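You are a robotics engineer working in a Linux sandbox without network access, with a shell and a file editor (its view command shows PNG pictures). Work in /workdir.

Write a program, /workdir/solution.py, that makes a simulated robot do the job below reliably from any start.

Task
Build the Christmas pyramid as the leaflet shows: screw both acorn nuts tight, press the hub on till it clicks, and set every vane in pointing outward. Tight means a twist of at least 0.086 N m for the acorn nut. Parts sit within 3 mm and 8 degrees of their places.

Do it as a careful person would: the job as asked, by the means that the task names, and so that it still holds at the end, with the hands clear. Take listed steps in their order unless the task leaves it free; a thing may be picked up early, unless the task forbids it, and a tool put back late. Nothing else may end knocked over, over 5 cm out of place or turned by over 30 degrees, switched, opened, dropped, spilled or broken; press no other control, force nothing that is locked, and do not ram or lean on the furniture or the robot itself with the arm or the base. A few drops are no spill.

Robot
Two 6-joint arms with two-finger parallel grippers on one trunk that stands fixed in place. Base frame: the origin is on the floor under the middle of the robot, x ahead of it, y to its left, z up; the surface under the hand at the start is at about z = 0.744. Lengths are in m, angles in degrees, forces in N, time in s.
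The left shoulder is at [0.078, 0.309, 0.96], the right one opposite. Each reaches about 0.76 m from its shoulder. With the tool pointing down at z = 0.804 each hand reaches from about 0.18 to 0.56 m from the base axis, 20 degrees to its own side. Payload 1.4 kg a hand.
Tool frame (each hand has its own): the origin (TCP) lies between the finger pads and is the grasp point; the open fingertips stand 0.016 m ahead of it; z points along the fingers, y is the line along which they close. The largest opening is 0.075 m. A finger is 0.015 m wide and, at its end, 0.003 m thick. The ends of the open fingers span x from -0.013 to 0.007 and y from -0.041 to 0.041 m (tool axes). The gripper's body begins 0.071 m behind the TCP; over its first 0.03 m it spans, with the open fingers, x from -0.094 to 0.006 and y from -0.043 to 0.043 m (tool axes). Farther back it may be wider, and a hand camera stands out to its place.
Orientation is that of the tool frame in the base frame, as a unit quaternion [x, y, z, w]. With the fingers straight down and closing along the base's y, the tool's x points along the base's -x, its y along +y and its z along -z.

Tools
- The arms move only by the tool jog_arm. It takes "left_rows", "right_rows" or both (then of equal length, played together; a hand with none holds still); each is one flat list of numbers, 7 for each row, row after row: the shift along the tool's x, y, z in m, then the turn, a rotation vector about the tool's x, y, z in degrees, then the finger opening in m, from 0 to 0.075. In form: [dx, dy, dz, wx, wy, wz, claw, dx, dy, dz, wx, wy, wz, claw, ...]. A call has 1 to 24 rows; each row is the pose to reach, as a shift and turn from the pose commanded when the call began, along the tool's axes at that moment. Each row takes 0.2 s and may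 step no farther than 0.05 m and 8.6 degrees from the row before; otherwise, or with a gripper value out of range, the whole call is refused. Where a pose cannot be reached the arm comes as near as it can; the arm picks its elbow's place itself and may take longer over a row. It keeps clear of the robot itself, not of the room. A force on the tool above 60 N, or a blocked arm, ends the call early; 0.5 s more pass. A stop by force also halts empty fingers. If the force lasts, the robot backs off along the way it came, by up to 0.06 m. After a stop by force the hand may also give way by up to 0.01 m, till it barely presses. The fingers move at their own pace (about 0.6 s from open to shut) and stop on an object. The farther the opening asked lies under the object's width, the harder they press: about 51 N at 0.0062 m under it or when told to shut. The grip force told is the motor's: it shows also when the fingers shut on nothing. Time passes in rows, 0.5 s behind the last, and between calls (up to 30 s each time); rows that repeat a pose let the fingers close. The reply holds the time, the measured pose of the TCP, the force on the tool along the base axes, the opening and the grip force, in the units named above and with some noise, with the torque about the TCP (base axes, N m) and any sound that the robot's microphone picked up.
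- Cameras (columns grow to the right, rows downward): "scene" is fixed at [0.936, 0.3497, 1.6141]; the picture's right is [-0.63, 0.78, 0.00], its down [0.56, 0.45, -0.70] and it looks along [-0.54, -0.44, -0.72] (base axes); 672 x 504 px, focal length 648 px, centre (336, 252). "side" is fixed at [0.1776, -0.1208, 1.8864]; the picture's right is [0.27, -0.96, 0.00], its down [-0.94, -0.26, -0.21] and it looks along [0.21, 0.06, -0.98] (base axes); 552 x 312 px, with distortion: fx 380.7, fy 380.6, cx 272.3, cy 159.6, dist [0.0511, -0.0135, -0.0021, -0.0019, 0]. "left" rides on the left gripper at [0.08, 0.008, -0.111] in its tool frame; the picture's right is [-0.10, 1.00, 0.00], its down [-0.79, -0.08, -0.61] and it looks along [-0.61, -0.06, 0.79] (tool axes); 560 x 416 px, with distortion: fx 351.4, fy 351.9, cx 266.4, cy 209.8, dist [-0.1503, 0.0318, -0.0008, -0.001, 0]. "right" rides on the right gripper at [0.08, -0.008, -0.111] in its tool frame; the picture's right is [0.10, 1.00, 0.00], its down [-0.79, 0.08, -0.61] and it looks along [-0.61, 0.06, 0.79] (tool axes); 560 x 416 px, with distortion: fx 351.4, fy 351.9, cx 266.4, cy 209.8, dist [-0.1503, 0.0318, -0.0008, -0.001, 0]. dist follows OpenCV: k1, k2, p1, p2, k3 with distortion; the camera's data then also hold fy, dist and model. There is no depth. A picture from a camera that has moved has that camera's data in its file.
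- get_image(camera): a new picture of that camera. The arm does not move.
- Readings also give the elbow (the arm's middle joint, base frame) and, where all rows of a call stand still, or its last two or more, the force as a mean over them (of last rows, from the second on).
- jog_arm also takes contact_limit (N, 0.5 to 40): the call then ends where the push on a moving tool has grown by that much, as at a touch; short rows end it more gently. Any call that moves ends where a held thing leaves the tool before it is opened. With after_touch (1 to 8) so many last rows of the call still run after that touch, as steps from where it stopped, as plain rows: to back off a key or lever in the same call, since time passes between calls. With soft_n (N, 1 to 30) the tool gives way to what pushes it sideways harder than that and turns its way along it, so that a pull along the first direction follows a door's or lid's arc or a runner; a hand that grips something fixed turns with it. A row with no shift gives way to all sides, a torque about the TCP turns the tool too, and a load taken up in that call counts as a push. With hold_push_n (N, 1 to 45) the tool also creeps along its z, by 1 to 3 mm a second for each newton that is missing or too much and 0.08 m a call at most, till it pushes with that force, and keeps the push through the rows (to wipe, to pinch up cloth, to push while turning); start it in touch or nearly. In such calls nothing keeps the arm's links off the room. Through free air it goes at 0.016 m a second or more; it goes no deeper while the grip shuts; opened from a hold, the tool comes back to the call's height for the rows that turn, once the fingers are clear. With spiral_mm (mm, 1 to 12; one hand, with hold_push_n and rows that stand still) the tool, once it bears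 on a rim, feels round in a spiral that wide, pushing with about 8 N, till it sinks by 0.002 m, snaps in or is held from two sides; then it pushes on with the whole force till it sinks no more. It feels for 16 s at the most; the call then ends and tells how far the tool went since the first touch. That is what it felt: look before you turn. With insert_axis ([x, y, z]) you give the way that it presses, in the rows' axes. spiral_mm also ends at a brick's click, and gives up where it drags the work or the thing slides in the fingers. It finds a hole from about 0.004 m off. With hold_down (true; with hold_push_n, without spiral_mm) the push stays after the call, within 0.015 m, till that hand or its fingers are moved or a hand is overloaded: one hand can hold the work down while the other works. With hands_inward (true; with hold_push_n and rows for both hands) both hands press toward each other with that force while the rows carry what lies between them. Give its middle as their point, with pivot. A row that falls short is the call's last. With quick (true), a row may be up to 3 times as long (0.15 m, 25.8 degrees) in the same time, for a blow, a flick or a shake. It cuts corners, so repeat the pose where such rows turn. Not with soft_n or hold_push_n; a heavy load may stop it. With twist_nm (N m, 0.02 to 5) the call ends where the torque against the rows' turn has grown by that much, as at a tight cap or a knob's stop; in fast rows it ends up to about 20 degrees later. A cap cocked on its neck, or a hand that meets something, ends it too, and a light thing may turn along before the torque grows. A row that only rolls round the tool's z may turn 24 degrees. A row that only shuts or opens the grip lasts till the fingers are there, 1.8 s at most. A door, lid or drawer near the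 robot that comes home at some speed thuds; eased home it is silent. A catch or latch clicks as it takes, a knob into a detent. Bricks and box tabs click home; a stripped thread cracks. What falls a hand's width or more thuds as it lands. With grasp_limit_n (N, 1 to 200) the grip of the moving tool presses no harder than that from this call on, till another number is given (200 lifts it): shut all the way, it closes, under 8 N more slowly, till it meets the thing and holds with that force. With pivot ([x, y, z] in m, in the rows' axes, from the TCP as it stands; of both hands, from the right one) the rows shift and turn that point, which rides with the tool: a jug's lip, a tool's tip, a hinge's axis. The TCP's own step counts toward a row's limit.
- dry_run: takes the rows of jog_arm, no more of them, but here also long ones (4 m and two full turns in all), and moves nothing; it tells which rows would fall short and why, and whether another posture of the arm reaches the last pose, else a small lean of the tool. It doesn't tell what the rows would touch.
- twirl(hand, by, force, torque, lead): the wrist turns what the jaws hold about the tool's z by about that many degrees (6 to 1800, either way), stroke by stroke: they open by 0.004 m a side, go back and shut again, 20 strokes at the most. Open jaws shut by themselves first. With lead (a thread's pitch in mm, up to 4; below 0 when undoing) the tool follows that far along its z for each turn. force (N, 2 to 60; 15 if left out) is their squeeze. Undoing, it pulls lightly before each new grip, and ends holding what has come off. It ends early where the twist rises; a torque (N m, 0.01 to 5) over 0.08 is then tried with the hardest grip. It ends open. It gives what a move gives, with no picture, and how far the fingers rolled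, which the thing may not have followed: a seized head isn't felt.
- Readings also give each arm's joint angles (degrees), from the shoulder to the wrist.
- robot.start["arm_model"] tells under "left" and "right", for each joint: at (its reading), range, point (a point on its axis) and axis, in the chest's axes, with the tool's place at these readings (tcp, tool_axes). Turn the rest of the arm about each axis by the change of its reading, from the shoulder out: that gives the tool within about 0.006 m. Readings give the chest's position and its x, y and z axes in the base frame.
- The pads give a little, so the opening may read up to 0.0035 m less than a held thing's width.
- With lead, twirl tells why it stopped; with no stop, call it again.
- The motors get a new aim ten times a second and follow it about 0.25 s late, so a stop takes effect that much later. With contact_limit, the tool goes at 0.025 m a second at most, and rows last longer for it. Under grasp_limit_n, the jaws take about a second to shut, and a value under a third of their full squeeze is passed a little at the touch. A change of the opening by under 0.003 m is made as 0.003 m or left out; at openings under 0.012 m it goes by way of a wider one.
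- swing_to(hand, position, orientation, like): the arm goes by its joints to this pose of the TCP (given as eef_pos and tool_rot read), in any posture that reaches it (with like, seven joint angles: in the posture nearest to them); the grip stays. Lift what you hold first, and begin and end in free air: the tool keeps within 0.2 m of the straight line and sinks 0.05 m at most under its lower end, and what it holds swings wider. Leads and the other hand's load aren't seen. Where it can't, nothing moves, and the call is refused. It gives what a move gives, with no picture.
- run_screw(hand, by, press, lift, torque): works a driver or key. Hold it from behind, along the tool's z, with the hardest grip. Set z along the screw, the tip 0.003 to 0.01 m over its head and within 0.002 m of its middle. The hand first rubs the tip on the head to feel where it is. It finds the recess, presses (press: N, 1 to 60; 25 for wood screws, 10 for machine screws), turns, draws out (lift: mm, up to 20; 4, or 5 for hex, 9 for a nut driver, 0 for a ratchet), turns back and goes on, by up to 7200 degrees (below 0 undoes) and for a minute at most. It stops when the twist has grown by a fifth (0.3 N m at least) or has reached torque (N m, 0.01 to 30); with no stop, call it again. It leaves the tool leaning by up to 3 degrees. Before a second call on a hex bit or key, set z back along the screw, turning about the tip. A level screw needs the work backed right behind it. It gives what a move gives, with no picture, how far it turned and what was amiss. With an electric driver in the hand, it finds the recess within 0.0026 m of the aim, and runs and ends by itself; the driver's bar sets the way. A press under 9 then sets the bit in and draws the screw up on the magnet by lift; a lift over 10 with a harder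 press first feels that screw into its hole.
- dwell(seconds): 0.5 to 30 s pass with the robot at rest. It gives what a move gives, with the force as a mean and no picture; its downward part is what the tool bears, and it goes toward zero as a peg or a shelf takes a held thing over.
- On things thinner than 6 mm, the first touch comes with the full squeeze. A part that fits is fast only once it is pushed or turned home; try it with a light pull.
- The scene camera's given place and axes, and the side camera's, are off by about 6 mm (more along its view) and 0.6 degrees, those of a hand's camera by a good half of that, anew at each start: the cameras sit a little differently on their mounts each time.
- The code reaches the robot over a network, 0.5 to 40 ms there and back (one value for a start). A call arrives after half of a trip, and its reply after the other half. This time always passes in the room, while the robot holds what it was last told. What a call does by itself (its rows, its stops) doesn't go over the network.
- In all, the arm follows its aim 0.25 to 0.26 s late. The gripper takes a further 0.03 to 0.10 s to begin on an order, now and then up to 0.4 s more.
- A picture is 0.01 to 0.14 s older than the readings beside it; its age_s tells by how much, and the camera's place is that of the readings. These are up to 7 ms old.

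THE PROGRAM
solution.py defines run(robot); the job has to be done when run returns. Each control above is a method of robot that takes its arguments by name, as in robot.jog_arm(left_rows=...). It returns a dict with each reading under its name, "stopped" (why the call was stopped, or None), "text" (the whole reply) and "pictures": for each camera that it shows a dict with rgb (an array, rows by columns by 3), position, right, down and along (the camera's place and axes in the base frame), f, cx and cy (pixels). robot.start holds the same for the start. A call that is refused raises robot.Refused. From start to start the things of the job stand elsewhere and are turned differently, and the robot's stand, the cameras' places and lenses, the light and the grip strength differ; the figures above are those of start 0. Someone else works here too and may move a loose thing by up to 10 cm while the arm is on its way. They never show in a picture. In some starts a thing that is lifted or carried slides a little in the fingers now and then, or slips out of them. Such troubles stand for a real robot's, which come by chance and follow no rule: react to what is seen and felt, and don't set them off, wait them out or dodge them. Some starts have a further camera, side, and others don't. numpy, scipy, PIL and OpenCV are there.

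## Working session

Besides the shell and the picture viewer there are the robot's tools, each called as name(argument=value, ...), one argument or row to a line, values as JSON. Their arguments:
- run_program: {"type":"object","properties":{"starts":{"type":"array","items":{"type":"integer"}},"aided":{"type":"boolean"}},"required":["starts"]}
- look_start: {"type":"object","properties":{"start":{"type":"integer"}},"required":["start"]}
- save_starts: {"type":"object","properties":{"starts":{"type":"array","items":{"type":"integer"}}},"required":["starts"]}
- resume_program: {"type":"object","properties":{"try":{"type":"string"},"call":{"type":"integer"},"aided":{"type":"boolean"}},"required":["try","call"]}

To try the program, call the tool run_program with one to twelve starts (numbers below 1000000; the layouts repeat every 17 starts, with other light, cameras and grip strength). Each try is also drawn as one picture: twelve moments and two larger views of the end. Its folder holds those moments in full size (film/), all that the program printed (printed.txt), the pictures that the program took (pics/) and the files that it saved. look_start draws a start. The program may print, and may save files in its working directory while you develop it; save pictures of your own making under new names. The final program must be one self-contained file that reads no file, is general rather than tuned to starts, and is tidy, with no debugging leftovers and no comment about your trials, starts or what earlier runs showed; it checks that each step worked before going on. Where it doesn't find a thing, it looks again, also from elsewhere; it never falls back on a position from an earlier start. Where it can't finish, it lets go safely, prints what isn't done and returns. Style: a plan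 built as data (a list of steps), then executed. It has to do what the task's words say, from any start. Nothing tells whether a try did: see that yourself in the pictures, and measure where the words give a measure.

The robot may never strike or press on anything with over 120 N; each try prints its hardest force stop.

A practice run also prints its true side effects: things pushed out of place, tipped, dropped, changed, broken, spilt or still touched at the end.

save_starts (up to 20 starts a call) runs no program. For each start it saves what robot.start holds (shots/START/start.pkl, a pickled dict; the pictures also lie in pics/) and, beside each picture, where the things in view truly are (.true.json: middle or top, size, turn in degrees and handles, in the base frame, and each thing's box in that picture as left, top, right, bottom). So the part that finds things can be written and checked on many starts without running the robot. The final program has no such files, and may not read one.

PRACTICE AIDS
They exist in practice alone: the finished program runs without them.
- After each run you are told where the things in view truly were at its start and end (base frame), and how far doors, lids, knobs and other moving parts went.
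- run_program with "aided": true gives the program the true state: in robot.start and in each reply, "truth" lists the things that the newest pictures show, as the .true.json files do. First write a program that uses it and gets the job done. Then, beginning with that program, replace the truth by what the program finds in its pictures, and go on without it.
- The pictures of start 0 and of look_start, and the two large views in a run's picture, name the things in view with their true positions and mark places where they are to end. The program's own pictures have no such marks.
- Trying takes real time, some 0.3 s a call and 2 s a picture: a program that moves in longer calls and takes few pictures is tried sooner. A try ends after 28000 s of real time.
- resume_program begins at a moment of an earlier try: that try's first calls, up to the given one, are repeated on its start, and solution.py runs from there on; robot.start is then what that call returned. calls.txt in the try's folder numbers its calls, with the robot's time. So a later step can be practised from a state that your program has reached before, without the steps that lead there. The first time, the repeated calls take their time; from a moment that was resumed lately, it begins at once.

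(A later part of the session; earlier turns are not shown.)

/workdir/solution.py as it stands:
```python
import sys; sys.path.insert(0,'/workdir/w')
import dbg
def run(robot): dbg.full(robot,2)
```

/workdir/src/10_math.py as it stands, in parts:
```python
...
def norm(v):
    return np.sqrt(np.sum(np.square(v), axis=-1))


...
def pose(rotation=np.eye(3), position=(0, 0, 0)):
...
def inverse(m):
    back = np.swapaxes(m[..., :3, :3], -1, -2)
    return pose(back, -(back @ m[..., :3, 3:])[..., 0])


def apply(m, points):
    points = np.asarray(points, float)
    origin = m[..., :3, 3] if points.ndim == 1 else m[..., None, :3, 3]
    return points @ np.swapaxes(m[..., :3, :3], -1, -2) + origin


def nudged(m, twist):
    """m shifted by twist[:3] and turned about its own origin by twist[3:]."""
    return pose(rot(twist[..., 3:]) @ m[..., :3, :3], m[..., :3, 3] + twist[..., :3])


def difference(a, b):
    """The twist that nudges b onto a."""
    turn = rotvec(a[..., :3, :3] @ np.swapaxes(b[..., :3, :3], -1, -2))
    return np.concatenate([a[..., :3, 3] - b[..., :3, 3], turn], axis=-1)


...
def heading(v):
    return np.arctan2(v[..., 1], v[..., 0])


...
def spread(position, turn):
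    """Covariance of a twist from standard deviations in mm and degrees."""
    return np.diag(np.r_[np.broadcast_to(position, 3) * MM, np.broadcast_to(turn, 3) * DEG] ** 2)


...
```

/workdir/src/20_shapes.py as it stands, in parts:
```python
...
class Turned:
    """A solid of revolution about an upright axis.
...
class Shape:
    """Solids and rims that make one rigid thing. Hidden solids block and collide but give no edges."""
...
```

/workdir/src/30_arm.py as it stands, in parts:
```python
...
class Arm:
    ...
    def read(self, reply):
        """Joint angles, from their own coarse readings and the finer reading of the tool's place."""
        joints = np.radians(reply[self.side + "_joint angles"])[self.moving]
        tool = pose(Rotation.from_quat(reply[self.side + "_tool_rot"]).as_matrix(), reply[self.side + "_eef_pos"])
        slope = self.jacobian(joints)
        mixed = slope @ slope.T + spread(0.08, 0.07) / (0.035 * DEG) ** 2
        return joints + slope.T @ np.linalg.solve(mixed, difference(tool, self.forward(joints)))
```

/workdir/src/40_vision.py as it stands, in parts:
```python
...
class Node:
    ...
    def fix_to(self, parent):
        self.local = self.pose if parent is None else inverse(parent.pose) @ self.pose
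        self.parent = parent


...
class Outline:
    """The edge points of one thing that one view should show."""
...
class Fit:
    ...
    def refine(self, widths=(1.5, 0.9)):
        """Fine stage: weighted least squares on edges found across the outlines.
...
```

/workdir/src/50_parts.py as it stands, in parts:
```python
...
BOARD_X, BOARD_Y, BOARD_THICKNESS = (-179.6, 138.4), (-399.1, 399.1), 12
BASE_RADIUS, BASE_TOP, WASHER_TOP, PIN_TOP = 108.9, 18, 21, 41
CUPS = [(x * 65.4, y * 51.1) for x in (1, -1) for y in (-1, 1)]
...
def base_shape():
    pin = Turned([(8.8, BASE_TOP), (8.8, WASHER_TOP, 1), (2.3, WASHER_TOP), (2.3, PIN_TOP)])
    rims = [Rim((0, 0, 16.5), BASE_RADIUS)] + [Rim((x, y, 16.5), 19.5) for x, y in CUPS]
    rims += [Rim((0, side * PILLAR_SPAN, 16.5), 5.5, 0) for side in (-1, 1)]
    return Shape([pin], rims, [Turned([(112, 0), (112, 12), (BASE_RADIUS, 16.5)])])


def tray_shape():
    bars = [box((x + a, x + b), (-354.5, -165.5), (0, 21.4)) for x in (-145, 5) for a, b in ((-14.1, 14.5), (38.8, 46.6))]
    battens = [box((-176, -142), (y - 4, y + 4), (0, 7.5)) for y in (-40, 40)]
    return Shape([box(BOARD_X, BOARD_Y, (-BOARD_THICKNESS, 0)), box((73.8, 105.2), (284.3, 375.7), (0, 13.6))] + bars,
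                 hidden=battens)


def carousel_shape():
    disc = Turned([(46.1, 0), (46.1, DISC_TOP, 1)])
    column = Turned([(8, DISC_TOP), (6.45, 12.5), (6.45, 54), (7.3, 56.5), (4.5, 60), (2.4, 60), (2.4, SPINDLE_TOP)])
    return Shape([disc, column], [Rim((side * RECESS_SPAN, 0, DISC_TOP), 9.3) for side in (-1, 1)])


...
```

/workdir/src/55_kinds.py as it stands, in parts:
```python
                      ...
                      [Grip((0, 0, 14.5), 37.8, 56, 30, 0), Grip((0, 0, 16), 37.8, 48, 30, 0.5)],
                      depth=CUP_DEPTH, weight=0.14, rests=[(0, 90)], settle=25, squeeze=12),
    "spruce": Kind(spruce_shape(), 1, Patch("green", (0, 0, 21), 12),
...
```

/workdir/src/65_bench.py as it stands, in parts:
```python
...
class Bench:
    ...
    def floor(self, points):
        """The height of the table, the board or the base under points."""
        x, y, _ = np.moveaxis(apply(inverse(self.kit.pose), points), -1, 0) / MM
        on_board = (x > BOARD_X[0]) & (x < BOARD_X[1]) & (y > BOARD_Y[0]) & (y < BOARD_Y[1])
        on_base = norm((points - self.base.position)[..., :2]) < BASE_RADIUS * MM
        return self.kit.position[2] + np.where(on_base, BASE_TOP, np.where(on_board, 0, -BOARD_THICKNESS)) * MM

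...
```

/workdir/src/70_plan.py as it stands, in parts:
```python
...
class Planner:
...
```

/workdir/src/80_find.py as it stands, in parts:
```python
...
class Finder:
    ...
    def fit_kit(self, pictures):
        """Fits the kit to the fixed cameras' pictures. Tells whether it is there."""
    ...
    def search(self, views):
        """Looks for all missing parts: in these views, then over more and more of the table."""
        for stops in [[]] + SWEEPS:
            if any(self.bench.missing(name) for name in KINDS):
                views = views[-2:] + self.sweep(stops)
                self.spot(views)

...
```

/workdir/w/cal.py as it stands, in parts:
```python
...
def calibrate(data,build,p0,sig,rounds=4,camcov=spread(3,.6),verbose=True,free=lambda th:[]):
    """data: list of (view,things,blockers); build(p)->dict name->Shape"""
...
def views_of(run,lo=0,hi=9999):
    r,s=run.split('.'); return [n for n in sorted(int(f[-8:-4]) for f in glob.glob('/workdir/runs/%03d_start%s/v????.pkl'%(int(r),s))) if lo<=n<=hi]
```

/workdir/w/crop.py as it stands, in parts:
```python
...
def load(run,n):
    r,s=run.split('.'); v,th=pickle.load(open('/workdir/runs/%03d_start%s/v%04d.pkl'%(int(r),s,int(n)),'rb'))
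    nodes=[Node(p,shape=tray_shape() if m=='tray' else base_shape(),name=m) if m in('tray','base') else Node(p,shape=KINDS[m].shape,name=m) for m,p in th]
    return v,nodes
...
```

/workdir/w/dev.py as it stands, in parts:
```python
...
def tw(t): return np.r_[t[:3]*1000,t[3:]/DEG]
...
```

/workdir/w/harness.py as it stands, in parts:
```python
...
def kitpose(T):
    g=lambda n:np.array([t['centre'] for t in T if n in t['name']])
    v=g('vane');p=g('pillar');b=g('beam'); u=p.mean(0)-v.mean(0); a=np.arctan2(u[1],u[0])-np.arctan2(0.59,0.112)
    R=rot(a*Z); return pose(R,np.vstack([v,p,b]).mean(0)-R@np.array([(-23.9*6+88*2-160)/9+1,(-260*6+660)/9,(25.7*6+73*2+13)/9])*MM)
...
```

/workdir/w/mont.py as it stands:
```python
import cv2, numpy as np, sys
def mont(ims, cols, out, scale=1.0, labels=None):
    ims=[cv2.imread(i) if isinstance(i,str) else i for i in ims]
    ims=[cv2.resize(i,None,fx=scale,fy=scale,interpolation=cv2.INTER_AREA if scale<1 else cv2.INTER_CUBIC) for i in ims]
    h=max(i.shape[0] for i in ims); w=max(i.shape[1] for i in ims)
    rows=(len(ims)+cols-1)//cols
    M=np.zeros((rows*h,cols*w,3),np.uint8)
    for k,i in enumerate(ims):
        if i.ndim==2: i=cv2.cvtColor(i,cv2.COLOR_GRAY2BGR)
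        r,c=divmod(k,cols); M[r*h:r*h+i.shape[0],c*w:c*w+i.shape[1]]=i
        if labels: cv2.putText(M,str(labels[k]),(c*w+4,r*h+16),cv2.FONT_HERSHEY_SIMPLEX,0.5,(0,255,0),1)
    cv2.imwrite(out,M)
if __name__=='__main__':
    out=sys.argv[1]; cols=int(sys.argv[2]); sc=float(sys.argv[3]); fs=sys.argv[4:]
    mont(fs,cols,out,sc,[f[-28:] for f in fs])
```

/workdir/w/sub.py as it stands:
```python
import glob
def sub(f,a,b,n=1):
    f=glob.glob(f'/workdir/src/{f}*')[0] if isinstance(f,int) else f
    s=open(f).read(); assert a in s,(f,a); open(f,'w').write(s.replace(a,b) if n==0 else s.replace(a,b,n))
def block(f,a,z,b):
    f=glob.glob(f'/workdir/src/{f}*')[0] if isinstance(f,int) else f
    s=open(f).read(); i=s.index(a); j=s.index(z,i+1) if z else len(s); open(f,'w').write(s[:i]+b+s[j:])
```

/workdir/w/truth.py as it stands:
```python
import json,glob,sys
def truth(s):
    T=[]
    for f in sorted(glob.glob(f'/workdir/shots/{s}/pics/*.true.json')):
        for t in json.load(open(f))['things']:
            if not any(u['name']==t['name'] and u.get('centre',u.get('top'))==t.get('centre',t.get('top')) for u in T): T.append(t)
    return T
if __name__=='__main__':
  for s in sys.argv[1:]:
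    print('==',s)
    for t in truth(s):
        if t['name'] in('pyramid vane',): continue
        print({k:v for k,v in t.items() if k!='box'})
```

View /workdir/w/a.png

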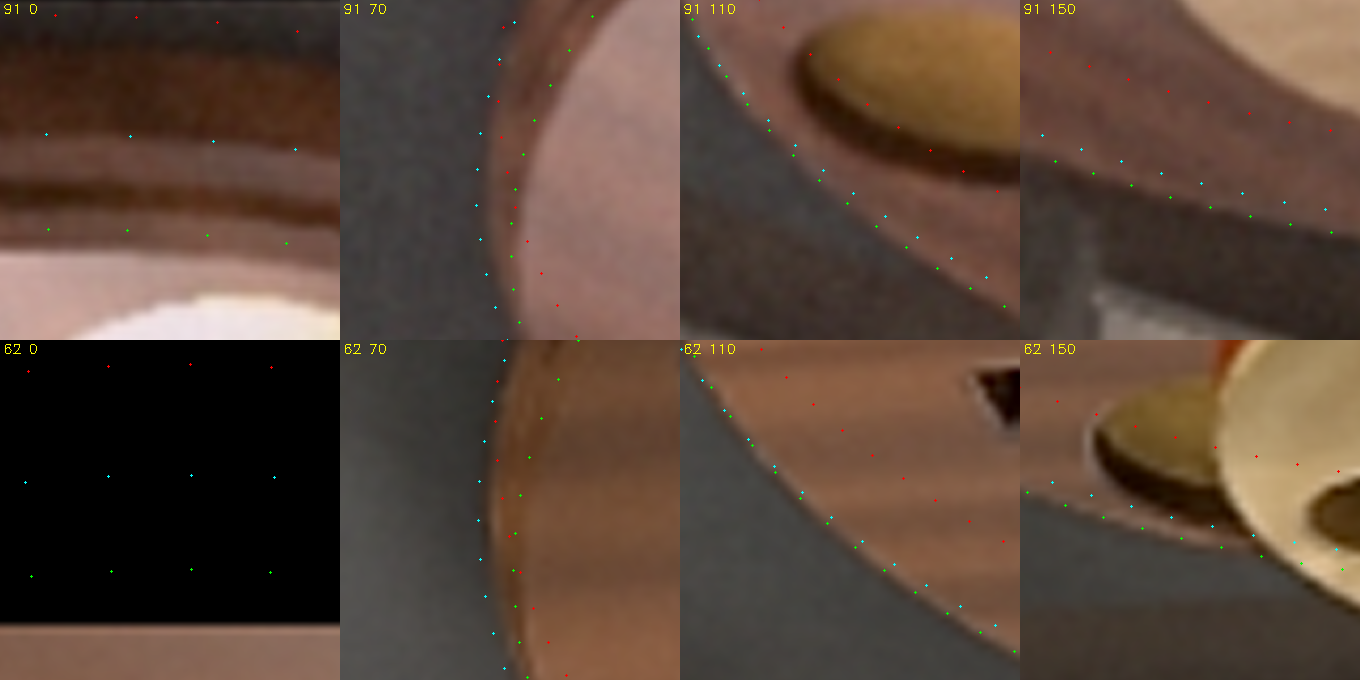

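```bash
cd /workdir/w && export OMP_NUM_THREADS=1 OPENBLAS_NUM_THREADS=1; cat > t32.py <<'EOF'
from cal import *
data=[]
for run,ns in [('33.34',[47,49,62,63,77,78,91,92,99,103,104])]+[(r,views_of(r,40,170)[::2]) for r in('31.35','31.37','31.43','31.46','31.36','31.40','31.42','31.44','31.47')]:
    for n in ns:
        try: v,N=load(run,n)
        except: continue
        v.camera.fix_to(None)
        base=N[1]; th=N[:2]+[t for t in N if t.name=='carousel' and norm(t.position-base.position-.021*Z)<.003]
        for t in th[2:]: t.local=pose(rot(heading(t.local[:3,0])*Z),base.position+.021*Z); t.cov=spread((.3,.3,0),(.5,.5,3))
        base.cov=spread((2,2,0),(0,0,1))
        for t in th[2:]: t.fix_to(base)
        if len(Outline(v,base,N).points)>200: data.append((v,th,N))
print(len(data))
def build(p,rings=(1,1,1,1)):
    r0,z0,r1,z1,r2,z2,z3,r4,z4,cr,cz,hr,hz,dz,dr,dt=p
    pin = Turned([(8.8, BASE_TOP), (8.8, WASHER_TOP, 1), (2.3, WASHER_TOP), (2.3, PIN_TOP)])
    rims = [Rim((x, y, cz), cr) for x,y in CUPS]+[Rim((0, side * PILLAR_SPAN, hz), hr, 0) for side in (-1, 1)]
    pr=[(r1,z1),(r2,z2),(r2,z3),(r4,z4)]
    c=carousel_shape()
    return dict(base=Shape([pin,Turned([(r0,z0)]+[q+(1,)*k for q,k in zip(pr,rings)])], rims),carousel=Shape([Turned([(dr,dz),(dr,dt,1)]),c.solids[1]],[Rim((side * RECESS_SPAN, 0, dt), 9.3) for side in (-1, 1)]))
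if __name__=='__main__':
    p=calibrate(data,build,[111,1.5,111,11,109,13,15.2,107,17.3,19.5,17,5.3,17,0,46.1,9.2],1,rounds=6,free=lambda th:th[1:])
    pickle.dump((p,data),open('t32.pkl','wb'))
EOF
time python t32.py
```

```text
87
q 0.706 [110.98   0.84 111.13  10.2  109.13  12.09  14.84 107.51  17.07  19.56  16.26   5.29  15.7    0.05  45.95   9.25]
q 0.732 [111.03   0.18 111.34   9.53 109.3   11.47  14.54 107.79  16.86  19.48  17.22   5.3   17.39  -0.    45.97   9.19]
q 0.715 [111.09  -0.04 111.45   9.3  109.44  11.25  14.41 108.    16.81  19.56  16.82   5.34  16.9   -0.02  46.03   9.16]
q 0.726 [111.07  -0.17 111.42   9.18 109.45  11.15  14.33 108.11  16.76  19.56  16.6    5.34  16.57   0.01  46.02   9.18]
q 0.733 [111.04  -0.21 111.35   9.1  109.38  11.12  14.3  108.08  16.74  19.55  16.42   5.32  16.19   0.08  45.98   9.25]
q 0.739 [111.05  -0.27 111.31   9.04 109.36  11.07  14.25 108.1   16.68  19.56  16.42   5.29  17.24   0.11  45.96   9.27]
sd [0.05 0.1  0.02 0.04 0.02 0.04 0.03 0.02 0.03 0.01 0.03 1.   1.   0.03 0.01 0.03]
real	1m49.577s
user	1m47.351s
sys	0m0.892s
```

```bash
cd /workdir/w && export OMP_NUM_THREADS=1 OPENBLAS_NUM_THREADS=1; cat > t34.py <<'EOF'
from cal import *
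s=open('t32.py').read(); exec(s[s.index('def build'):s.index('if __name')])
p,data=pickle.load(open('t32.pkl','rb')); data=data[:11]+data[11::4]
p=[111,0,111.3,9.1,109.4,11.1,14.3,107.9,16.8,19.55,16.4,5.3,16.4,0,46,9.2]
for tag in sys.argv[1:]:
    S=dict(base=base_shape(),carousel=carousel_shape()) if tag=='old' else build(p,[int(c) for c in tag]); E=[];Q=[]; rng=np.random.default_rng(1)
    for v,th,N in data:
        for t in N: t.shape=S.get(t.name,t.shape)
        base=th[1]; c0,b0=v.camera.local,base.local; v.camera.cov=spread(1.5,.25); base.cov=spread((2.5,2.5,0),(0,0,1.5)); R=[]
        for k in range(5):
            v.camera.local=nudged(c0,rng.normal(size=6)*np.sqrt(np.diag(v.camera.cov))); base.local=nudged(b0,rng.normal(size=6)*np.sqrt(np.diag(base.cov))*.7)
            f=Fit([v],th,[v.camera,base],N).search(60,5).refine(); Q.append(f.quality)
            R.append(apply(inverse(v.camera.pose)@base.pose,[0,0,.03])/MM)
        R=np.array(R); E.append(R-np.median(R,0)); v.camera.local,base.local=c0,b0
    E=np.vstack(E); print(tag,'q %.3f'%np.mean(Q),'lat',np.percentile(norm(E[:,:2]),[50,80,90,97,100]),'depth',np.percentile(abs(E[:,2]),[50,80,90,97,100]))
EOF
(python t34.py old 0000 0011 & python t34.py 0001 1111 1001; wait)
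```

```text
old q 0.750 lat [0.06 0.11 0.16 0.27 0.45] depth [0.08 0.28 0.43 0.56 0.91]
0000 q 0.761 lat [0.06 0.11 0.16 0.23 0.33] depth [0.08 0.27 0.36 0.55 0.76]
0011 q 0.754 lat [0.06 0.1  0.16 0.2  0.36] depth [0.09 0.26 0.36 0.52 0.73]
0001 q 0.755 lat [0.06 0.11 0.17 0.3  0.34] depth [0.09 0.29 0.39 0.58 3.17]
1111 q 0.752 lat [0.06 0.11 0.16 0.21 0.35] depth [0.09 0.27 0.37 0.57 4.03]
1001 q 0.756 lat [0.06 0.1  0.15 0.21 0.37] depth [0.09 0.26 0.37 0.58 4.04]
```

```bash
cd /workdir/w && export OMP_NUM_THREADS=1 OPENBLAS_NUM_THREADS=1; python - <<'EOF'
from sub import *
block(50,"    rims = [Rim((0, 0, 16.5)","def tray_shape",'''    plate = Turned([(111, 0), (111.3, 9.1), (109.4, 14.3), (108.1, 16.6)])
    rims = [Rim((x, y, 16.6), 19.55) for x, y in CUPS] + [Rim((0, side * PILLAR_SPAN, 16.6), 5.3, 0) for side in (-1, 1)]
    return Shape([pin, plate], rims)


''')
sub(50,"(7.3, 56.5), (4.5, 60), (2.4, 60), (2.4, SPINDLE_TOP)","(7.3, 56.5), (4.5, 60), (2.4, 60), (2.4, SPINDLE_TOP)")
EOF
cat > t35.py <<'EOF'
from harness import *
for d in sorted(glob.glob('/workdir/shots/*'),key=lambda s:int(s.split('/')[-1]))[int(sys.argv[1])::2]:
    st_=pickle.load(open(d+'/start.pkl','rb')); b=Bench(types.SimpleNamespace(start=st_)); F=Finder(b,Planner(b)); s=int(d.split('/')[-1])
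    Q=[]; R=Fit.refine
    def rf(f,*a): R(f,*a); Q.append(f.quality); return f
    Fit.refine=rf; ok=F.fit_kit([p for n,p in st_['pictures'].items() if n not in HANDS]); Fit.refine=R
    e=tw(difference(b.kit.pose,kitpose(truth(s)))); print(s,int(ok),'%.2f'%max(Q),'%.0f %.1f;'%(norm(e[:3]),e[5]),end=' ')
EOF
(python t35.py 0 > a.txt 2>&1 & python t35.py 1 >b.txt 2>&1; wait; cat a.txt b.txt); python t34.py old
```

```text
0 1 0.84 7 0.2; 2 1 0.80 4 -0.0; 4 1 0.83 3 0.1; 6 1 0.84 10 0.2; 8 1 0.78 5 0.1; 10 1 0.80 6 0.2; 12 1 0.81 3 -0.1; 14 1 0.84 8 -0.4; 16 1 0.82 9 0.2; 18 1 0.81 5 0.2; 20 1 0.83 6 -0.3; 22 1 0.83 4 0.2; 24 1 0.82 7 -0.1; 26 1 0.77 4 -0.1; 29 1 0.79 5 0.0; 31 1 0.80 6 -0.0; 33 1 0.82 12 -0.0; 1 1 0.85 5 0.1; 3 1 0.82 6 -0.2; 5 1 0.84 6 0.1; 7 1 0.84 3 0.0; 9 1 0.80 10 -0.0; 11 1 0.83 5 -0.1; 13 1 0.82 2 -0.3; 15 1 0.75 3 0.5; 17 1 0.81 4 0.3; 19 1 0.80 9 0.0; 21 1 0.79 4 0.4; 23 1 0.82 5 -0.0; 25 1 0.82 5 0.1; 28 1 0.84 3 0.1; 30 1 0.82 4 0.2; 32 1 0.84 6 0.2; old q 0.759 lat [0.06 0.1  0.16 0.23 0.42] depth [0.1  0.27 0.39 0.6  1.73]
```

```bash
cd /workdir/w && python - <<'EOF'
from sub import *
sub(50,"16.6","PLATE_TOP",0)
sub(50,"BASE_RADIUS, BASE_TOP, WASHER_TOP, PIN_TOP = 108.9, 18, 21, 41","BASE_RADIUS, PLATE_TOP, BASE_TOP, WASHER_TOP, PIN_TOP = 108.9, 16.6, 18, 21, 41")
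sub(65,"np.where(on_base, BASE_TOP,","np.where(on_base, PLATE_TOP,")
sub(55,"settle=25, squeeze=12)","settle=25, squeeze=12, askew=4.5)")
EOF
cd ..; sed -i 's/robot,2/robot/' solution.py; cat solution.py
```

```text
import sys; sys.path.insert(0,'/workdir/w')
import dbg
def run(robot): dbg.full(robot)
```

run_program(
  starts=[34,35,36,37,39,40,42,43,44,46,47,48],
)

```text
start 34: the program ran to its end; ended at 2897 s after 1441 calls; force stops 0; side effects: none; picture: runs/034_start34/film.png
truly, at the start (base frame, m): carousel with spindle middle [0.526, 0.007, 0.835], turned -171.0 degrees; turned angel middle [0.485, 0.249, 0.769], turned -110.0 degrees; turned spruce middle [0.336, 0.182, 0.781], turned 5.0 degrees; turned pillar middle [0.557, 0.122, 0.829], turned -96.0 degrees; turned pillar middle [0.563, 0.182, 0.829], turned -96.0 degrees; cross beam middle [0.28, -0.152, 0.769], turned -96.0 degrees; pyramid vane middle [0.472, -0.351, 0.782], turned -6.0 degrees; pyramid vane middle [0.464, -0.431, 0.782], turned -6.0 degrees; pyramid vane middle [0.456, -0.511, 0.782], turned -6.0 degrees; pyramid vane middle [0.322, -0.337, 0.782], turned -6.0 degrees; pyramid vane middle [0.314, -0.416, 0.782], turned -6.0 degrees; pyramid vane middle [0.307, -0.496, 0.782], turned -6.0 degrees; wax tea light middle [0.341, 0.044, 0.764], turned 177.0 degrees; wax tea light middle [0.269, 0.069, 0.76], turned -146.0 degrees; wax tea light middle [0.332, 0.135, 0.764], turned -96.0 degrees; wax tea light middle [0.336, 0.26, 0.759], turned -126.0 degrees
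truly, at the end (base frame, m): carousel with spindle middle [0.439, -0.167, 0.856], turned -107.0 degrees; turned angel middle [0.408, -0.158, 0.805], turned -50.0 degrees; turned spruce middle [0.468, -0.175, 0.805], turned 117.0 degrees; turned pillar middle [0.431, -0.24, 0.833], turned -99.0 degrees; turned pillar middle [0.446, -0.093, 0.833], turned -99.0 degrees; cross beam middle [0.439, -0.167, 0.891], turned 85.0 degrees; pyramid vane middle [0.383, -0.133, 0.942], turned 149.0 degrees; pyramid vane middle [0.496, -0.135, 0.942], turned 29.0 degrees; pyramid vane middle [0.437, -0.232, 0.942], turned -91.0 degrees; pyramid vane middle [0.381, -0.198, 0.942], turned -151.0 degrees; pyramid vane middle [0.44, -0.101, 0.942], turned 89.0 degrees; pyramid vane middle [0.495, -0.2, 0.942], turned -31.0 degrees; wax tea light middle [0.508, -0.122, 0.776], turned 162.0 degrees; wax tea light middle [0.499, -0.224, 0.776], turned 116.0 degrees; wax tea light middle [0.369, -0.211, 0.776], turned -105.0 degrees; wax tea light middle [0.378, -0.11, 0.776], turned 161.0 degrees

start 35: the program ran to its end; ended at 2542 s after 1129 calls; force stops 0; side effects: none; picture: runs/034_start35/film.png
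truly, at the start (base frame, m): carousel with spindle middle [0.505, 0.116, 0.828], turned -57.0 degrees; turned angel middle [0.36, 0.215, 0.773], turned 146.0 degrees; turned spruce middle [0.53, 0.366, 0.747], turned 14.0 degrees; turned pillar middle [0.52, 0.217, 0.822], turned -87.0 degrees; turned pillar middle [0.517, 0.277, 0.822], turned -87.0 degrees; cross beam middle [0.286, -0.095, 0.762], turned -87.0 degrees; pyramid vane middle [0.506, -0.265, 0.775], turned 3.0 degrees; pyramid vane middle [0.509, -0.344, 0.775], turned 3.0 degrees; pyramid vane middle [0.513, -0.424, 0.775], turned 3.0 degrees; pyramid vane middle [0.356, -0.272, 0.775], turned 3.0 degrees; pyramid vane middle [0.36, -0.352, 0.775], turned 3.0 degrees; pyramid vane middle [0.364, -0.432, 0.775], turned 3.0 degrees; wax tea light middle [0.303, 0.056, 0.757], turned -87.0 degrees; wax tea light middle [0.251, 0.303, 0.757], turned 43.0 degrees; wax tea light middle [0.284, 0.226, 0.757], turned 105.0 degrees; wax tea light middle [0.396, 0.319, 0.753], turned 1.0 degrees
truly, at the end (base frame, m): carousel with spindle middle [0.428, 0.034, 0.872], turned -173.0 degrees; turned angel middle [0.425, 0.07, 0.824], turned 18.0 degrees; turned spruce middle [0.432, 0.008, 0.818], turned -72.0 degrees; turned pillar middle [0.423, -0.043, 0.829], turned -96.0 degrees; turned pillar middle [0.43, 0.104, 0.826], turned -96.0 degrees; cross beam middle [0.427, 0.032, 0.886], turned 87.0 degrees; pyramid vane middle [0.435, -0.04, 0.951], turned -82.0 degrees; pyramid vane middle [0.366, 0.05, 0.959], turned 157.0 degrees; pyramid vane middle [0.514, -0.426, 0.775], turned 1.0 degrees; pyramid vane middle [0.487, 0.0, 0.955], turned -22.0 degrees; pyramid vane middle [0.375, -0.014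, 0.952], turned -143.0 degrees; pyramid vane middle [0.418, 0.09, 0.964], turned 98.0 degrees; wax tea light middle [0.489, -0.025, 0.769], turned -135.0 degrees; wax tea light middle [0.358, -0.019, 0.769], turned 179.0 degrees; wax tea light middle [0.494, 0.077, 0.769], turned -158.0 degrees; wax tea light middle [0.363, 0.083, 0.769], turned -57.0 degrees

start 36: the program ran to its end; ended at 3617 s after 1554 calls; force stops 0; side effects: none; picture: runs/034_start36/film.png
truly, at the start (base frame, m): carousel with spindle middle [0.525, 0.25, 0.83], turned -59.0 degrees; turned angel middle [0.443, 0.386, 0.776], turned -14.0 degrees; turned spruce middle [0.463, 0.504, 0.749], turned 179.0 degrees; turned pillar middle [0.544, 0.35, 0.825], turned -89.0 degrees; turned pillar middle [0.543, 0.41, 0.825], turned -89.0 degrees; cross beam middle [0.3, 0.046, 0.765], turned -89.0 degrees; pyramid vane middle [0.514, -0.131, 0.777], turned 1.0 degrees; pyramid vane middle [0.515, -0.21, 0.777], turned 1.0 degrees; pyramid vane middle [0.516, -0.29, 0.777], turned 1.0 degrees; pyramid vane middle [0.364, -0.133, 0.777], turned 1.0 degrees; pyramid vane middle [0.365, -0.213, 0.777], turned 1.0 degrees; pyramid vane middle [0.366, -0.293, 0.777], turned 1.0 degrees; wax tea light middle [0.278, 0.265, 0.76], turned 63.0 degrees; wax tea light middle [0.267, 0.404, 0.757], turned -71.0 degrees; wax tea light middle [0.35, 0.356, 0.76], turned 177.0 degrees; wax tea light middle [0.329, 0.432, 0.76], turned 6.0 degrees
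truly, at the end (base frame, m): carousel with spindle middle [0.447, 0.041, 0.851], turned 120.0 degrees; turned angel middle [0.475, 0.057, 0.8], turned 41.0 degrees; turned spruce middle [0.42, 0.026, 0.8], turned -180.0 degrees; turned pillar middle [0.453, -0.033, 0.829], turned -178.0 degrees; turned pillar middle [0.442, 0.115, 0.829], turned -88.0 degrees; cross beam middle [0.448, 0.041, 0.887], turned -86.0 degrees; pyramid vane middle [0.384, 0.059, 0.937], turned 164.0 degrees; pyramid vane middle [0.4, -0.004, 0.937], turned -136.0 degrees; pyramid vane middle [0.494, 0.087, 0.937], turned 44.0 degrees; pyramid vane middle [0.432, 0.105, 0.937], turned 104.0 degrees; pyramid vane middle [0.51, 0.023, 0.937], turned -16.0 degrees; pyramid vane middle [0.364, -0.137, 0.777], turned -4.0 degrees; wax tea light middle [0.516, -0.005, 0.772], turned 64.0 degrees; wax tea light middle [0.509, 0.097, 0.772], turned 21.0 degrees; wax tea light middle [0.386, -0.014, 0.772], turned 121.0 degrees; wax tea light middle [0.378, 0.088, 0.772], turned 9.0 degrees

start 37: the program ran to its end; ended at 1769 s after 775 calls; force stops 0; side effects: none; picture: runs/034_start37/film.png
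truly, at the start (base frame, m): carousel with spindle middle [0.507, 0.141, 0.823], turned -65.0 degrees; turned angel middle [0.439, 0.302, 0.769], turned -82.0 degrees; turned spruce middle [0.47, 0.392, 0.742], turned 173.0 degrees; turned pillar middle [0.535, 0.239, 0.818], turned -95.0 degrees; turned pillar middle [0.539, 0.299, 0.818], turned -95.0 degrees; cross beam middle [0.262, -0.04, 0.758], turned -95.0 degrees; pyramid vane middle [0.457, -0.236, 0.77], turned -5.0 degrees; pyramid vane middle [0.451, -0.316, 0.77], turned -5.0 degrees; pyramid vane middle [0.445, -0.395, 0.77], turned -5.0 degrees; pyramid vane middle [0.308, -0.224, 0.77], turned -5.0 degrees; pyramid vane middle [0.302, -0.304, 0.77], turned -5.0 degrees; pyramid vane middle [0.295, -0.383, 0.77], turned -5.0 degrees; wax tea light middle [0.298, 0.108, 0.753], turned -95.0 degrees; wax tea light middle [0.304, 0.178, 0.753], turned -95.0 degrees; wax tea light middle [0.309, 0.248, 0.753], turned -95.0 degrees; wax tea light middle [0.307, 0.306, 0.753], turned 179.0 degrees
truly, at the end (base frame, m): carousel with spindle middle [0.421, -0.052, 0.844], turned -155.0 degrees; turned angel middle [0.433, -0.08, 0.793], turned -161.0 degrees; turned spruce middle [0.407, -0.024, 0.793], turned -70.0 degrees; turned pillar middle [0.414, -0.126, 0.822], turned -98.0 degrees; turned pillar middle [0.427, 0.022, 0.822], turned -98.0 degrees; cross beam middle [0.421, -0.052, 0.88], turned -94.0 degrees; pyramid vane middle [0.475, -0.089, 0.93], turned -34.0 degrees; pyramid vane middle [0.479, -0.024, 0.93], turned 26.0 degrees; pyramid vane middle [0.416, -0.118, 0.93], turned -94.0 degrees; pyramid vane middle [0.425, 0.013, 0.93], turned 86.0 degrees; pyramid vane middle [0.366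, -0.016, 0.93], turned 146.0 degrees; pyramid vane middle [0.362, -0.081, 0.931], turned -154.0 degrees; wax tea light middle [0.482, -0.109, 0.765], turned 177.0 degrees; wax tea light middle [0.49, -0.007, 0.765], turned -98.0 degrees; wax tea light middle [0.351, -0.098, 0.765], turned 130.0 degrees; wax tea light middle [0.36, 0.005, 0.765], turned -141.0 degrees

start 39: the program ran to its end; ended at 2147 s after 1044 calls; force stops 0; side effects: none; picture: runs/034_start39/film.png
truly, at the start (base frame, m): carousel with spindle middle [0.452, 0.184, 0.825], turned -60.0 degrees; turned angel middle [0.424, 0.4, 0.759], turned 21.0 degrees; turned spruce middle [0.412, 0.326, 0.771], turned 71.0 degrees; turned pillar middle [0.472, 0.284, 0.82], turned -90.0 degrees; turned pillar middle [0.471, 0.344, 0.82], turned -90.0 degrees; cross beam middle [0.224, -0.016, 0.76], turned -90.0 degrees; pyramid vane middle [0.435, -0.196, 0.772], turned 0.0 degrees; pyramid vane middle [0.435, -0.276, 0.772], turned 0.0 degrees; pyramid vane middle [0.435, -0.356, 0.772], turned 0.0 degrees; pyramid vane middle [0.285, -0.196, 0.772], turned 0.0 degrees; pyramid vane middle [0.285, -0.276, 0.772], turned 0.0 degrees; pyramid vane middle [0.285, -0.356, 0.772], turned 0.0 degrees; wax tea light middle [0.247, 0.134, 0.755], turned -90.0 degrees; wax tea light middle [0.192, 0.215, 0.75], turned 162.0 degrees; wax tea light middle [0.247, 0.274, 0.755], turned -90.0 degrees; wax tea light middle [0.264, 0.347, 0.755], turned -18.0 degrees
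truly, at the end (base frame, m): carousel with spindle middle [0.386, -0.016, 0.846], turned 140.0 degrees; turned angel middle [0.367, -0.04, 0.795], turned -136.0 degrees; turned spruce middle [0.406, 0.008, 0.795], turned 61.0 degrees; turned pillar middle [0.384, -0.09, 0.824], turned -95.0 degrees; turned pillar middle [0.389, 0.058, 0.824], turned -95.0 degrees; cross beam middle [0.387, -0.016, 0.882], turned -92.0 degrees; pyramid vane middle [0.392, -0.081, 0.932], turned -85.0 degrees; pyramid vane middle [0.446, -0.043, 0.932], turned -25.0 degrees; pyramid vane middle [0.333, -0.053, 0.933], turned -145.0 degrees; pyramid vane middle [0.44, 0.021, 0.933], turned 35.0 degrees; pyramid vane middle [0.381, 0.05, 0.932], turned 95.0 degrees; pyramid vane middle [0.327, 0.012, 0.932], turned 155.0 degrees; wax tea light middle [0.45, -0.07, 0.767], turned -132.0 degrees; wax tea light middle [0.454, 0.032, 0.767], turned -109.0 degrees; wax tea light middle [0.319, -0.065, 0.767], turned 114.0 degrees; wax tea light middle [0.323, 0.038, 0.767], turned 8.0 degrees

start 40: the program ran to its end; ended at 2839 s after 1337 calls; force stops 0; side effects: none; picture: runs/034_start40/film.png
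truly, at the start (base frame, m): carousel with spindle middle [0.622, 0.17, 0.835], turned -66.0 degrees; turned angel middle [0.605, 0.421, 0.755], turned 160.0 degrees; turned spruce middle [0.5, 0.375, 0.781], turned 133.0 degrees; turned pillar middle [0.653, 0.267, 0.83], turned -96.0 degrees; turned pillar middle [0.66, 0.326, 0.83], turned -96.0 degrees; cross beam middle [0.372, -0.004, 0.77], turned -96.0 degrees; pyramid vane middle [0.561, -0.206, 0.782], turned -6.0 degrees; pyramid vane middle [0.552, -0.285, 0.782], turned -6.0 degrees; pyramid vane middle [0.543, -0.365, 0.782], turned -6.0 degrees; pyramid vane middle [0.412, -0.189, 0.782], turned -6.0 degrees; pyramid vane middle [0.403, -0.269, 0.782], turned -6.0 degrees; pyramid vane middle [0.394, -0.348, 0.782], turned -6.0 degrees; wax tea light middle [0.377, 0.13, 0.765], turned 150.0 degrees; wax tea light middle [0.42, 0.212, 0.765], turned -96.0 degrees; wax tea light middle [0.428, 0.282, 0.765], turned -96.0 degrees; wax tea light middle [0.54, 0.314, 0.765], turned -150.0 degrees
truly, at the end (base frame, m): carousel with spindle middle [0.529, -0.023, 0.856], turned 29.0 degrees; turned angel middle [0.514, 0.004, 0.805], turned 157.0 degrees; turned spruce middle [0.543, -0.051, 0.805], turned -57.0 degrees; turned pillar middle [0.52, -0.096, 0.834], turned -100.0 degrees; turned pillar middle [0.537, 0.05, 0.834], turned -98.0 degrees; cross beam middle [0.529, -0.024, 0.892], turned -97.0 degrees; pyramid vane middle [0.473, 0.012, 0.942], turned 148.0 degrees; pyramid vane middle [0.471, -0.053, 0.942], turned -152.0 degrees; pyramid vane middle [0.526, -0.088, 0.942], turned -92.0 degrees; pyramid vane middle [0.531, 0.042, 0.942], turned 88.0 degrees; pyramid vane middle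 [0.403, -0.269, 0.782], turned -7.0 degrees; pyramid vane middle [0.395, -0.348, 0.782], turned -6.0 degrees; wax tea light middle [0.587, -0.081, 0.777], turned 146.0 degrees; wax tea light middle [0.6, 0.02, 0.777], turned -61.0 degrees; wax tea light middle [0.457, -0.066, 0.777], turned -81.0 degrees; wax tea light middle [0.469, 0.035, 0.777], turned -175.0 degrees

start 42: the program ran to its end; ended at 2583 s after 1289 calls; force stops 0; side effects: none; picture: runs/034_start42/film.png
truly, at the start (base frame, m): carousel with spindle middle [0.63, 0.099, 0.828], turned -67.0 degrees; turned angel middle [0.582, 0.206, 0.774], turned -97.0 degrees; turned spruce middle [0.464, 0.28, 0.774], turned 98.0 degrees; turned pillar middle [0.661, 0.196, 0.823], turned -97.0 degrees; turned pillar middle [0.668, 0.256, 0.823], turned -97.0 degrees; cross beam middle [0.379, -0.073, 0.763], turned -97.0 degrees; pyramid vane middle [0.567, -0.276, 0.776], turned -7.0 degrees; pyramid vane middle [0.558, -0.355, 0.776], turned -7.0 degrees; pyramid vane middle [0.548, -0.435, 0.776], turned -7.0 degrees; pyramid vane middle [0.418, -0.258, 0.776], turned -7.0 degrees; pyramid vane middle [0.409, -0.338, 0.776], turned -7.0 degrees; pyramid vane middle [0.399, -0.417, 0.776], turned -7.0 degrees; wax tea light middle [0.39, 0.293, 0.754], turned 178.0 degrees; wax tea light middle [0.405, 0.15, 0.758], turned 173.0 degrees; wax tea light middle [0.436, 0.213, 0.758], turned -97.0 degrees; wax tea light middle [0.536, 0.311, 0.758], turned 148.0 degrees
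truly, at the end (base frame, m): carousel with spindle middle [0.54, -0.089, 0.849], turned 119.0 degrees; turned angel middle [0.513, -0.103, 0.798], turned 25.0 degrees; turned spruce middle [0.567, -0.074, 0.798], turned -16.0 degrees; turned pillar middle [0.524, -0.161, 0.827], turned -106.0 degrees; turned pillar middle [0.556, -0.016, 0.827], turned -105.0 degrees; cross beam middle [0.54, -0.089, 0.885], turned -102.0 degrees; pyramid vane middle [0.479, -0.066, 0.936], turned 159.0 degrees; pyramid vane middle [0.49, -0.13, 0.936], turned -141.0 degrees; pyramid vane middle [0.529, -0.024, 0.937], turned 99.0 degrees; pyramid vane middle [0.551, -0.153, 0.936], turned -81.0 degrees; pyramid vane middle [0.409, -0.338, 0.776], turned -7.0 degrees; pyramid vane middle [0.4, -0.418, 0.776], turned -7.0 degrees; wax tea light middle [0.487, -0.025, 0.77], turned -112.0 degrees; wax tea light middle [0.593, -0.152, 0.77], turned 163.0 degrees; wax tea light middle [0.615, -0.052, 0.77], turned -72.0 degrees; wax tea light middle [0.465, -0.125, 0.77], turned 60.0 degrees

start 43: the program ran to its end; ended at 3105 s after 1376 calls; force stops 0; side effects: none; picture: runs/034_start43/film.png
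truly, at the start (base frame, m): carousel with spindle middle [0.633, 0.006, 0.838], turned -64.0 degrees; turned angel middle [0.5, 0.262, 0.757], turned -176.0 degrees; turned spruce middle [0.569, 0.206, 0.784], turned 94.0 degrees; turned pillar middle [0.66, 0.104, 0.833], turned -94.0 degrees; turned pillar middle [0.664, 0.164, 0.833], turned -94.0 degrees; cross beam middle [0.39, -0.178, 0.773], turned -94.0 degrees; pyramid vane middle [0.587, -0.372, 0.785], turned -4.0 degrees; pyramid vane middle [0.581, -0.452, 0.785], turned -4.0 degrees; pyramid vane middle [0.575, -0.532, 0.785], turned -4.0 degrees; pyramid vane middle [0.437, -0.361, 0.785], turned -4.0 degrees; pyramid vane middle [0.432, -0.441, 0.785], turned -4.0 degrees; pyramid vane middle [0.426, -0.521, 0.785], turned -4.0 degrees; wax tea light middle [0.425, -0.03, 0.768], turned -94.0 degrees; wax tea light middle [0.43, 0.04, 0.768], turned -94.0 degrees; wax tea light middle [0.435, 0.11, 0.768], turned -94.0 degrees; wax tea light middle [0.433, 0.204, 0.768], turned 79.0 degrees
truly, at the end (base frame, m): carousel with spindle middle [0.568, -0.182, 0.859], turned 119.0 degrees; turned angel middle [0.541, -0.197, 0.808], turned -100.0 degrees; turned spruce middle [0.596, -0.166, 0.808], turned -49.0 degrees; turned pillar middle [0.545, -0.252, 0.837], turned -112.0 degrees; turned pillar middle [0.592, -0.112, 0.837], turned -109.0 degrees; cross beam middle [0.568, -0.182, 0.895], turned 72.0 degrees; pyramid vane middle [0.527, -0.131, 0.945], turned 129.0 degrees; pyramid vane middle [0.504, -0.192, 0.945], turned -171.0 degrees; pyramid vane middle [0.575, -0.536, 0.785], turned -9.0 degrees; pyramid vane middle [0.545, -0.243, 0.945], turned -111.0 degrees; pyramid vane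 middle [0.61, -0.233, 0.945], turned -51.0 degrees; pyramid vane middle [0.633, -0.172, 0.945], turned 9.0 degrees; wax tea light middle [0.613, -0.252, 0.78], turned -107.0 degrees; wax tea light middle [0.489, -0.21, 0.78], turned -106.0 degrees; wax tea light middle [0.646, -0.155, 0.78], turned -179.0 degrees; wax tea light middle [0.522, -0.113, 0.78], turned 64.0 degrees

start 44: the program ran to its end; ended at 3105 s after 1424 calls; force stops 0; side effects: py nut0 on the floor; picture: runs/034_start44/film.png
truly, at the start (base frame, m): carousel with spindle middle [0.552, 0.218, 0.827], turned -60.0 degrees; turned angel middle [0.361, 0.332, 0.773], turned 67.0 degrees; turned spruce middle [0.513, 0.321, 0.773], turned -73.0 degrees; turned pillar middle [0.573, 0.318, 0.822], turned -90.0 degrees; turned pillar middle [0.573, 0.378, 0.822], turned -90.0 degrees; cross beam middle [0.321, 0.02, 0.762], turned -90.0 degrees; pyramid vane middle [0.53, -0.162, 0.775], turned 0.0 degrees; pyramid vane middle [0.529, -0.242, 0.775], turned 0.0 degrees; pyramid vane middle [0.529, -0.322, 0.775], turned 0.0 degrees; pyramid vane middle [0.38, -0.16, 0.775], turned 0.0 degrees; pyramid vane middle [0.379, -0.24, 0.775], turned 0.0 degrees; pyramid vane middle [0.379, -0.32, 0.775], turned 0.0 degrees; wax tea light middle [0.317, 0.155, 0.757], turned 86.0 degrees; wax tea light middle [0.306, 0.281, 0.757], turned -28.0 degrees; wax tea light middle [0.402, 0.411, 0.757], turned 94.0 degrees; wax tea light middle [0.348, 0.38, 0.757], turned -90.0 degrees
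truly, at the end (base frame, m): carousel with spindle middle [0.477, 0.019, 0.848], turned -88.0 degrees; turned angel middle [0.508, 0.019, 0.797], turned 66.0 degrees; turned spruce middle [0.446, 0.017, 0.797], turned 60.0 degrees; turned pillar middle [0.477, -0.055, 0.826], turned 177.0 degrees; turned pillar middle [0.476, 0.093, 0.826], turned -90.0 degrees; cross beam middle [0.476, 0.018, 0.884], turned -89.0 degrees; pyramid vane middle [0.53, -0.162, 0.775], turned 0.0 degrees; pyramid vane middle [0.529, -0.242, 0.775], turned 0.0 degrees; pyramid vane middle [0.529, -0.322, 0.775], turned 0.0 degrees; pyramid vane middle [0.38, -0.16, 0.775], turned 0.0 degrees; pyramid vane middle [0.379, -0.24, 0.775], turned 0.0 degrees; pyramid vane middle [0.379, -0.32, 0.775], turned 0.0 degrees; wax tea light middle [0.542, -0.032, 0.769], turned 72.0 degrees; wax tea light middle [0.542, 0.07, 0.769], turned 59.0 degrees; wax tea light middle [0.411, 0.07, 0.769], turned 90.0 degrees; wax tea light middle [0.412, -0.033, 0.769], turned -115.0 degrees

start 46: the program ran to its end; ended at 3328 s after 1424 calls; force stops 0; side effects: none; picture: runs/034_start46/film.png
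truly, at the start (base frame, m): carousel with spindle middle [0.437, 0.206, 0.833], turned -58.0 degrees; turned angel middle [0.463, 0.464, 0.752], turned 169.0 degrees; turned spruce middle [0.344, 0.397, 0.778], turned -125.0 degrees; turned pillar middle [0.454, 0.306, 0.827], turned -88.0 degrees; turned pillar middle [0.452, 0.366, 0.827], turned -88.0 degrees; cross beam middle [0.215, -0.002, 0.767], turned -88.0 degrees; pyramid vane middle [0.432, -0.175, 0.78], turned 2.0 degrees; pyramid vane middle [0.435, -0.255, 0.78], turned 2.0 degrees; pyramid vane middle [0.437, -0.335, 0.78], turned 2.0 degrees; pyramid vane middle [0.282, -0.18, 0.78], turned 2.0 degrees; pyramid vane middle [0.285, -0.26, 0.78], turned 2.0 degrees; pyramid vane middle [0.288, -0.34, 0.78], turned 2.0 degrees; wax tea light middle [0.283, 0.255, 0.762], turned -177.0 degrees; wax tea light middle [0.232, 0.219, 0.762], turned -88.0 degrees; wax tea light middle [0.229, 0.288, 0.762], turned -88.0 degrees; wax tea light middle [0.246, 0.388, 0.762], turned 94.0 degrees
truly, at the end (base frame, m): carousel with spindle middle [0.404, -0.001, 0.854], turned 170.0 degrees; turned angel middle [0.41, 0.03, 0.802], turned -56.0 degrees; turned spruce middle [0.399, -0.031, 0.802], turned 129.0 degrees; turned pillar middle [0.366, -0.064, 0.831], turned 145.0 degrees; turned pillar middle [0.443, 0.062, 0.831], turned -119.0 degrees; cross beam middle [0.405, -0.001, 0.889], turned -122.0 degrees; pyramid vane middle [0.444, -0.053, 0.94], turned -53.0 degrees; pyramid vane middle [0.469, 0.008, 0.939], turned 7.0 degrees; pyramid vane middle [0.379, -0.061, 0.94], turned -113.0 degrees; pyramid vane middle [0.339, -0.009, 0.94], turned -173.0 degrees; pyramid vane middle [0.432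, -0.175, 0.78], turned 1.0 degrees; pyramid vane middle [0.365, 0.051, 0.94], turned 127.0 degrees; wax tea light middle [0.322, -0.01, 0.774], turned 141.0 degrees; wax tea light middle [0.434, -0.078, 0.774], turned -33.0 degrees; wax tea light middle [0.487, 0.009, 0.774], turned -59.0 degrees; wax tea light middle [0.375, 0.077, 0.774], turned 78.0 degrees

start 47: the program ran to its end; ended at 1965 s after 875 calls; force stops 0; side effects: none; picture: runs/034_start47/film.png
truly, at the start (base frame, m): carousel with spindle middle [0.539, 0.122, 0.832], turned 91.0 degrees; turned angel middle [0.377, 0.259, 0.778], turned 55.0 degrees; turned spruce middle [0.43, 0.252, 0.778], turned 178.0 degrees; turned pillar middle [0.56, 0.195, 0.827], turned -93.0 degrees; turned pillar middle [0.563, 0.255, 0.827], turned -93.0 degrees; cross beam middle [0.295, -0.091, 0.767], turned -93.0 degrees; pyramid vane middle [0.496, -0.282, 0.78], turned -3.0 degrees; pyramid vane middle [0.491, -0.362, 0.78], turned -3.0 degrees; pyramid vane middle [0.487, -0.442, 0.78], turned -3.0 degrees; pyramid vane middle [0.346, -0.274, 0.78], turned -3.0 degrees; pyramid vane middle [0.342, -0.354, 0.78], turned -3.0 degrees; pyramid vane middle [0.337, -0.434, 0.78], turned -3.0 degrees; wax tea light middle [0.327, 0.057, 0.762], turned -93.0 degrees; wax tea light middle [0.315, 0.254, 0.762], turned -76.0 degrees; wax tea light middle [0.531, 0.317, 0.75], turned 89.0 degrees; wax tea light middle [0.356, 0.322, 0.756], turned 46.0 degrees
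truly, at the end (base frame, m): carousel with spindle middle [0.455, -0.101, 0.853], turned 21.0 degrees; turned angel middle [0.466, -0.13, 0.802], turned 32.0 degrees; turned spruce middle [0.443, -0.072, 0.802], turned -101.0 degrees; turned pillar middle [0.45, -0.174, 0.831], turned -98.0 degrees; turned pillar middle [0.46, -0.027, 0.831], turned -97.0 degrees; cross beam middle [0.455, -0.1, 0.889], turned -94.0 degrees; pyramid vane middle [0.448, -0.035, 0.939], turned 96.0 degrees; pyramid vane middle [0.508, -0.062, 0.94], turned 36.0 degrees; pyramid vane middle [0.461, -0.166, 0.94], turned -84.0 degrees; pyramid vane middle [0.514, -0.127, 0.94], turned -24.0 degrees; pyramid vane middle [0.402, -0.139, 0.94], turned -144.0 degrees; pyramid vane middle [0.395, -0.074, 0.94], turned 156.0 degrees; wax tea light middle [0.517, -0.156, 0.774], turned -75.0 degrees; wax tea light middle [0.523, -0.054, 0.774], turned -90.0 degrees; wax tea light middle [0.393, -0.045, 0.774], turned 56.0 degrees; wax tea light middle [0.386, -0.147, 0.774], turned -71.0 degrees

start 48: the program ran to its end; ended at 832 s after 395 calls; force stops 0; side effects: none; picture: runs/034_start48/film.png
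truly, at the start (base frame, m): carousel with spindle middle [0.457, 0.132, 0.831], turned -65.0 degrees; turned angel middle [0.43, 0.233, 0.777], turned 52.0 degrees; turned spruce middle [0.378, 0.388, 0.75], turned -19.0 degrees; turned pillar middle [0.485, 0.23, 0.825], turned -95.0 degrees; turned pillar middle [0.49, 0.29, 0.825], turned -95.0 degrees; cross beam middle [0.212, -0.048, 0.765], turned -95.0 degrees; pyramid vane middle [0.407, -0.245, 0.778], turned -5.0 degrees; pyramid vane middle [0.4, -0.325, 0.778], turned -5.0 degrees; pyramid vane middle [0.393, -0.404, 0.778], turned -5.0 degrees; pyramid vane middle [0.257, -0.232, 0.778], turned -5.0 degrees; pyramid vane middle [0.251, -0.312, 0.778], turned -5.0 degrees; pyramid vane middle [0.244, -0.392, 0.778], turned -5.0 degrees; wax tea light middle [0.215, 0.086, 0.76], turned -45.0 degrees; wax tea light middle [0.284, 0.192, 0.76], turned -65.0 degrees; wax tea light middle [0.289, 0.289, 0.76], turned 89.0 degrees; wax tea light middle [0.289, 0.358, 0.756], turned 59.0 degrees
truly, at the end (base frame, m): carousel with spindle middle [0.371, -0.061, 0.852], turned -101.0 degrees; turned angel middle [0.34, -0.055, 0.801], turned 25.0 degrees; turned spruce middle [0.402, -0.067, 0.801], turned -148.0 degrees; turned pillar middle [0.364, -0.135, 0.829], turned -95.0 degrees; turned pillar middle [0.377, 0.012, 0.829], turned -95.0 degrees; cross beam middle [0.212, -0.048, 0.765], turned -95.0 degrees; pyramid vane middle [0.407, -0.245, 0.778], turned -5.0 degrees; pyramid vane middle [0.4, -0.325, 0.778], turned -5.0 degrees; pyramid vane middle [0.393, -0.404, 0.778], turned -5.0 degrees; pyramid vane middle [0.257, -0.232, 0.778], turned -5.0 degrees; pyramid vane middle [0.251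, -0.312, 0.778], turned -5.0 degrees; pyramid vane middle [0.244, -0.392, 0.778], turned -5.0 degrees; wax tea light middle [0.432, -0.118, 0.772], turned -46.0 degrees; wax tea light middle [0.441, -0.016, 0.772], turned -66.0 degrees; wax tea light middle [0.302, -0.107, 0.772], turned 90.0 degrees; wax tea light middle [0.309, -0.005, 0.772], turned 15.0 degrees
```

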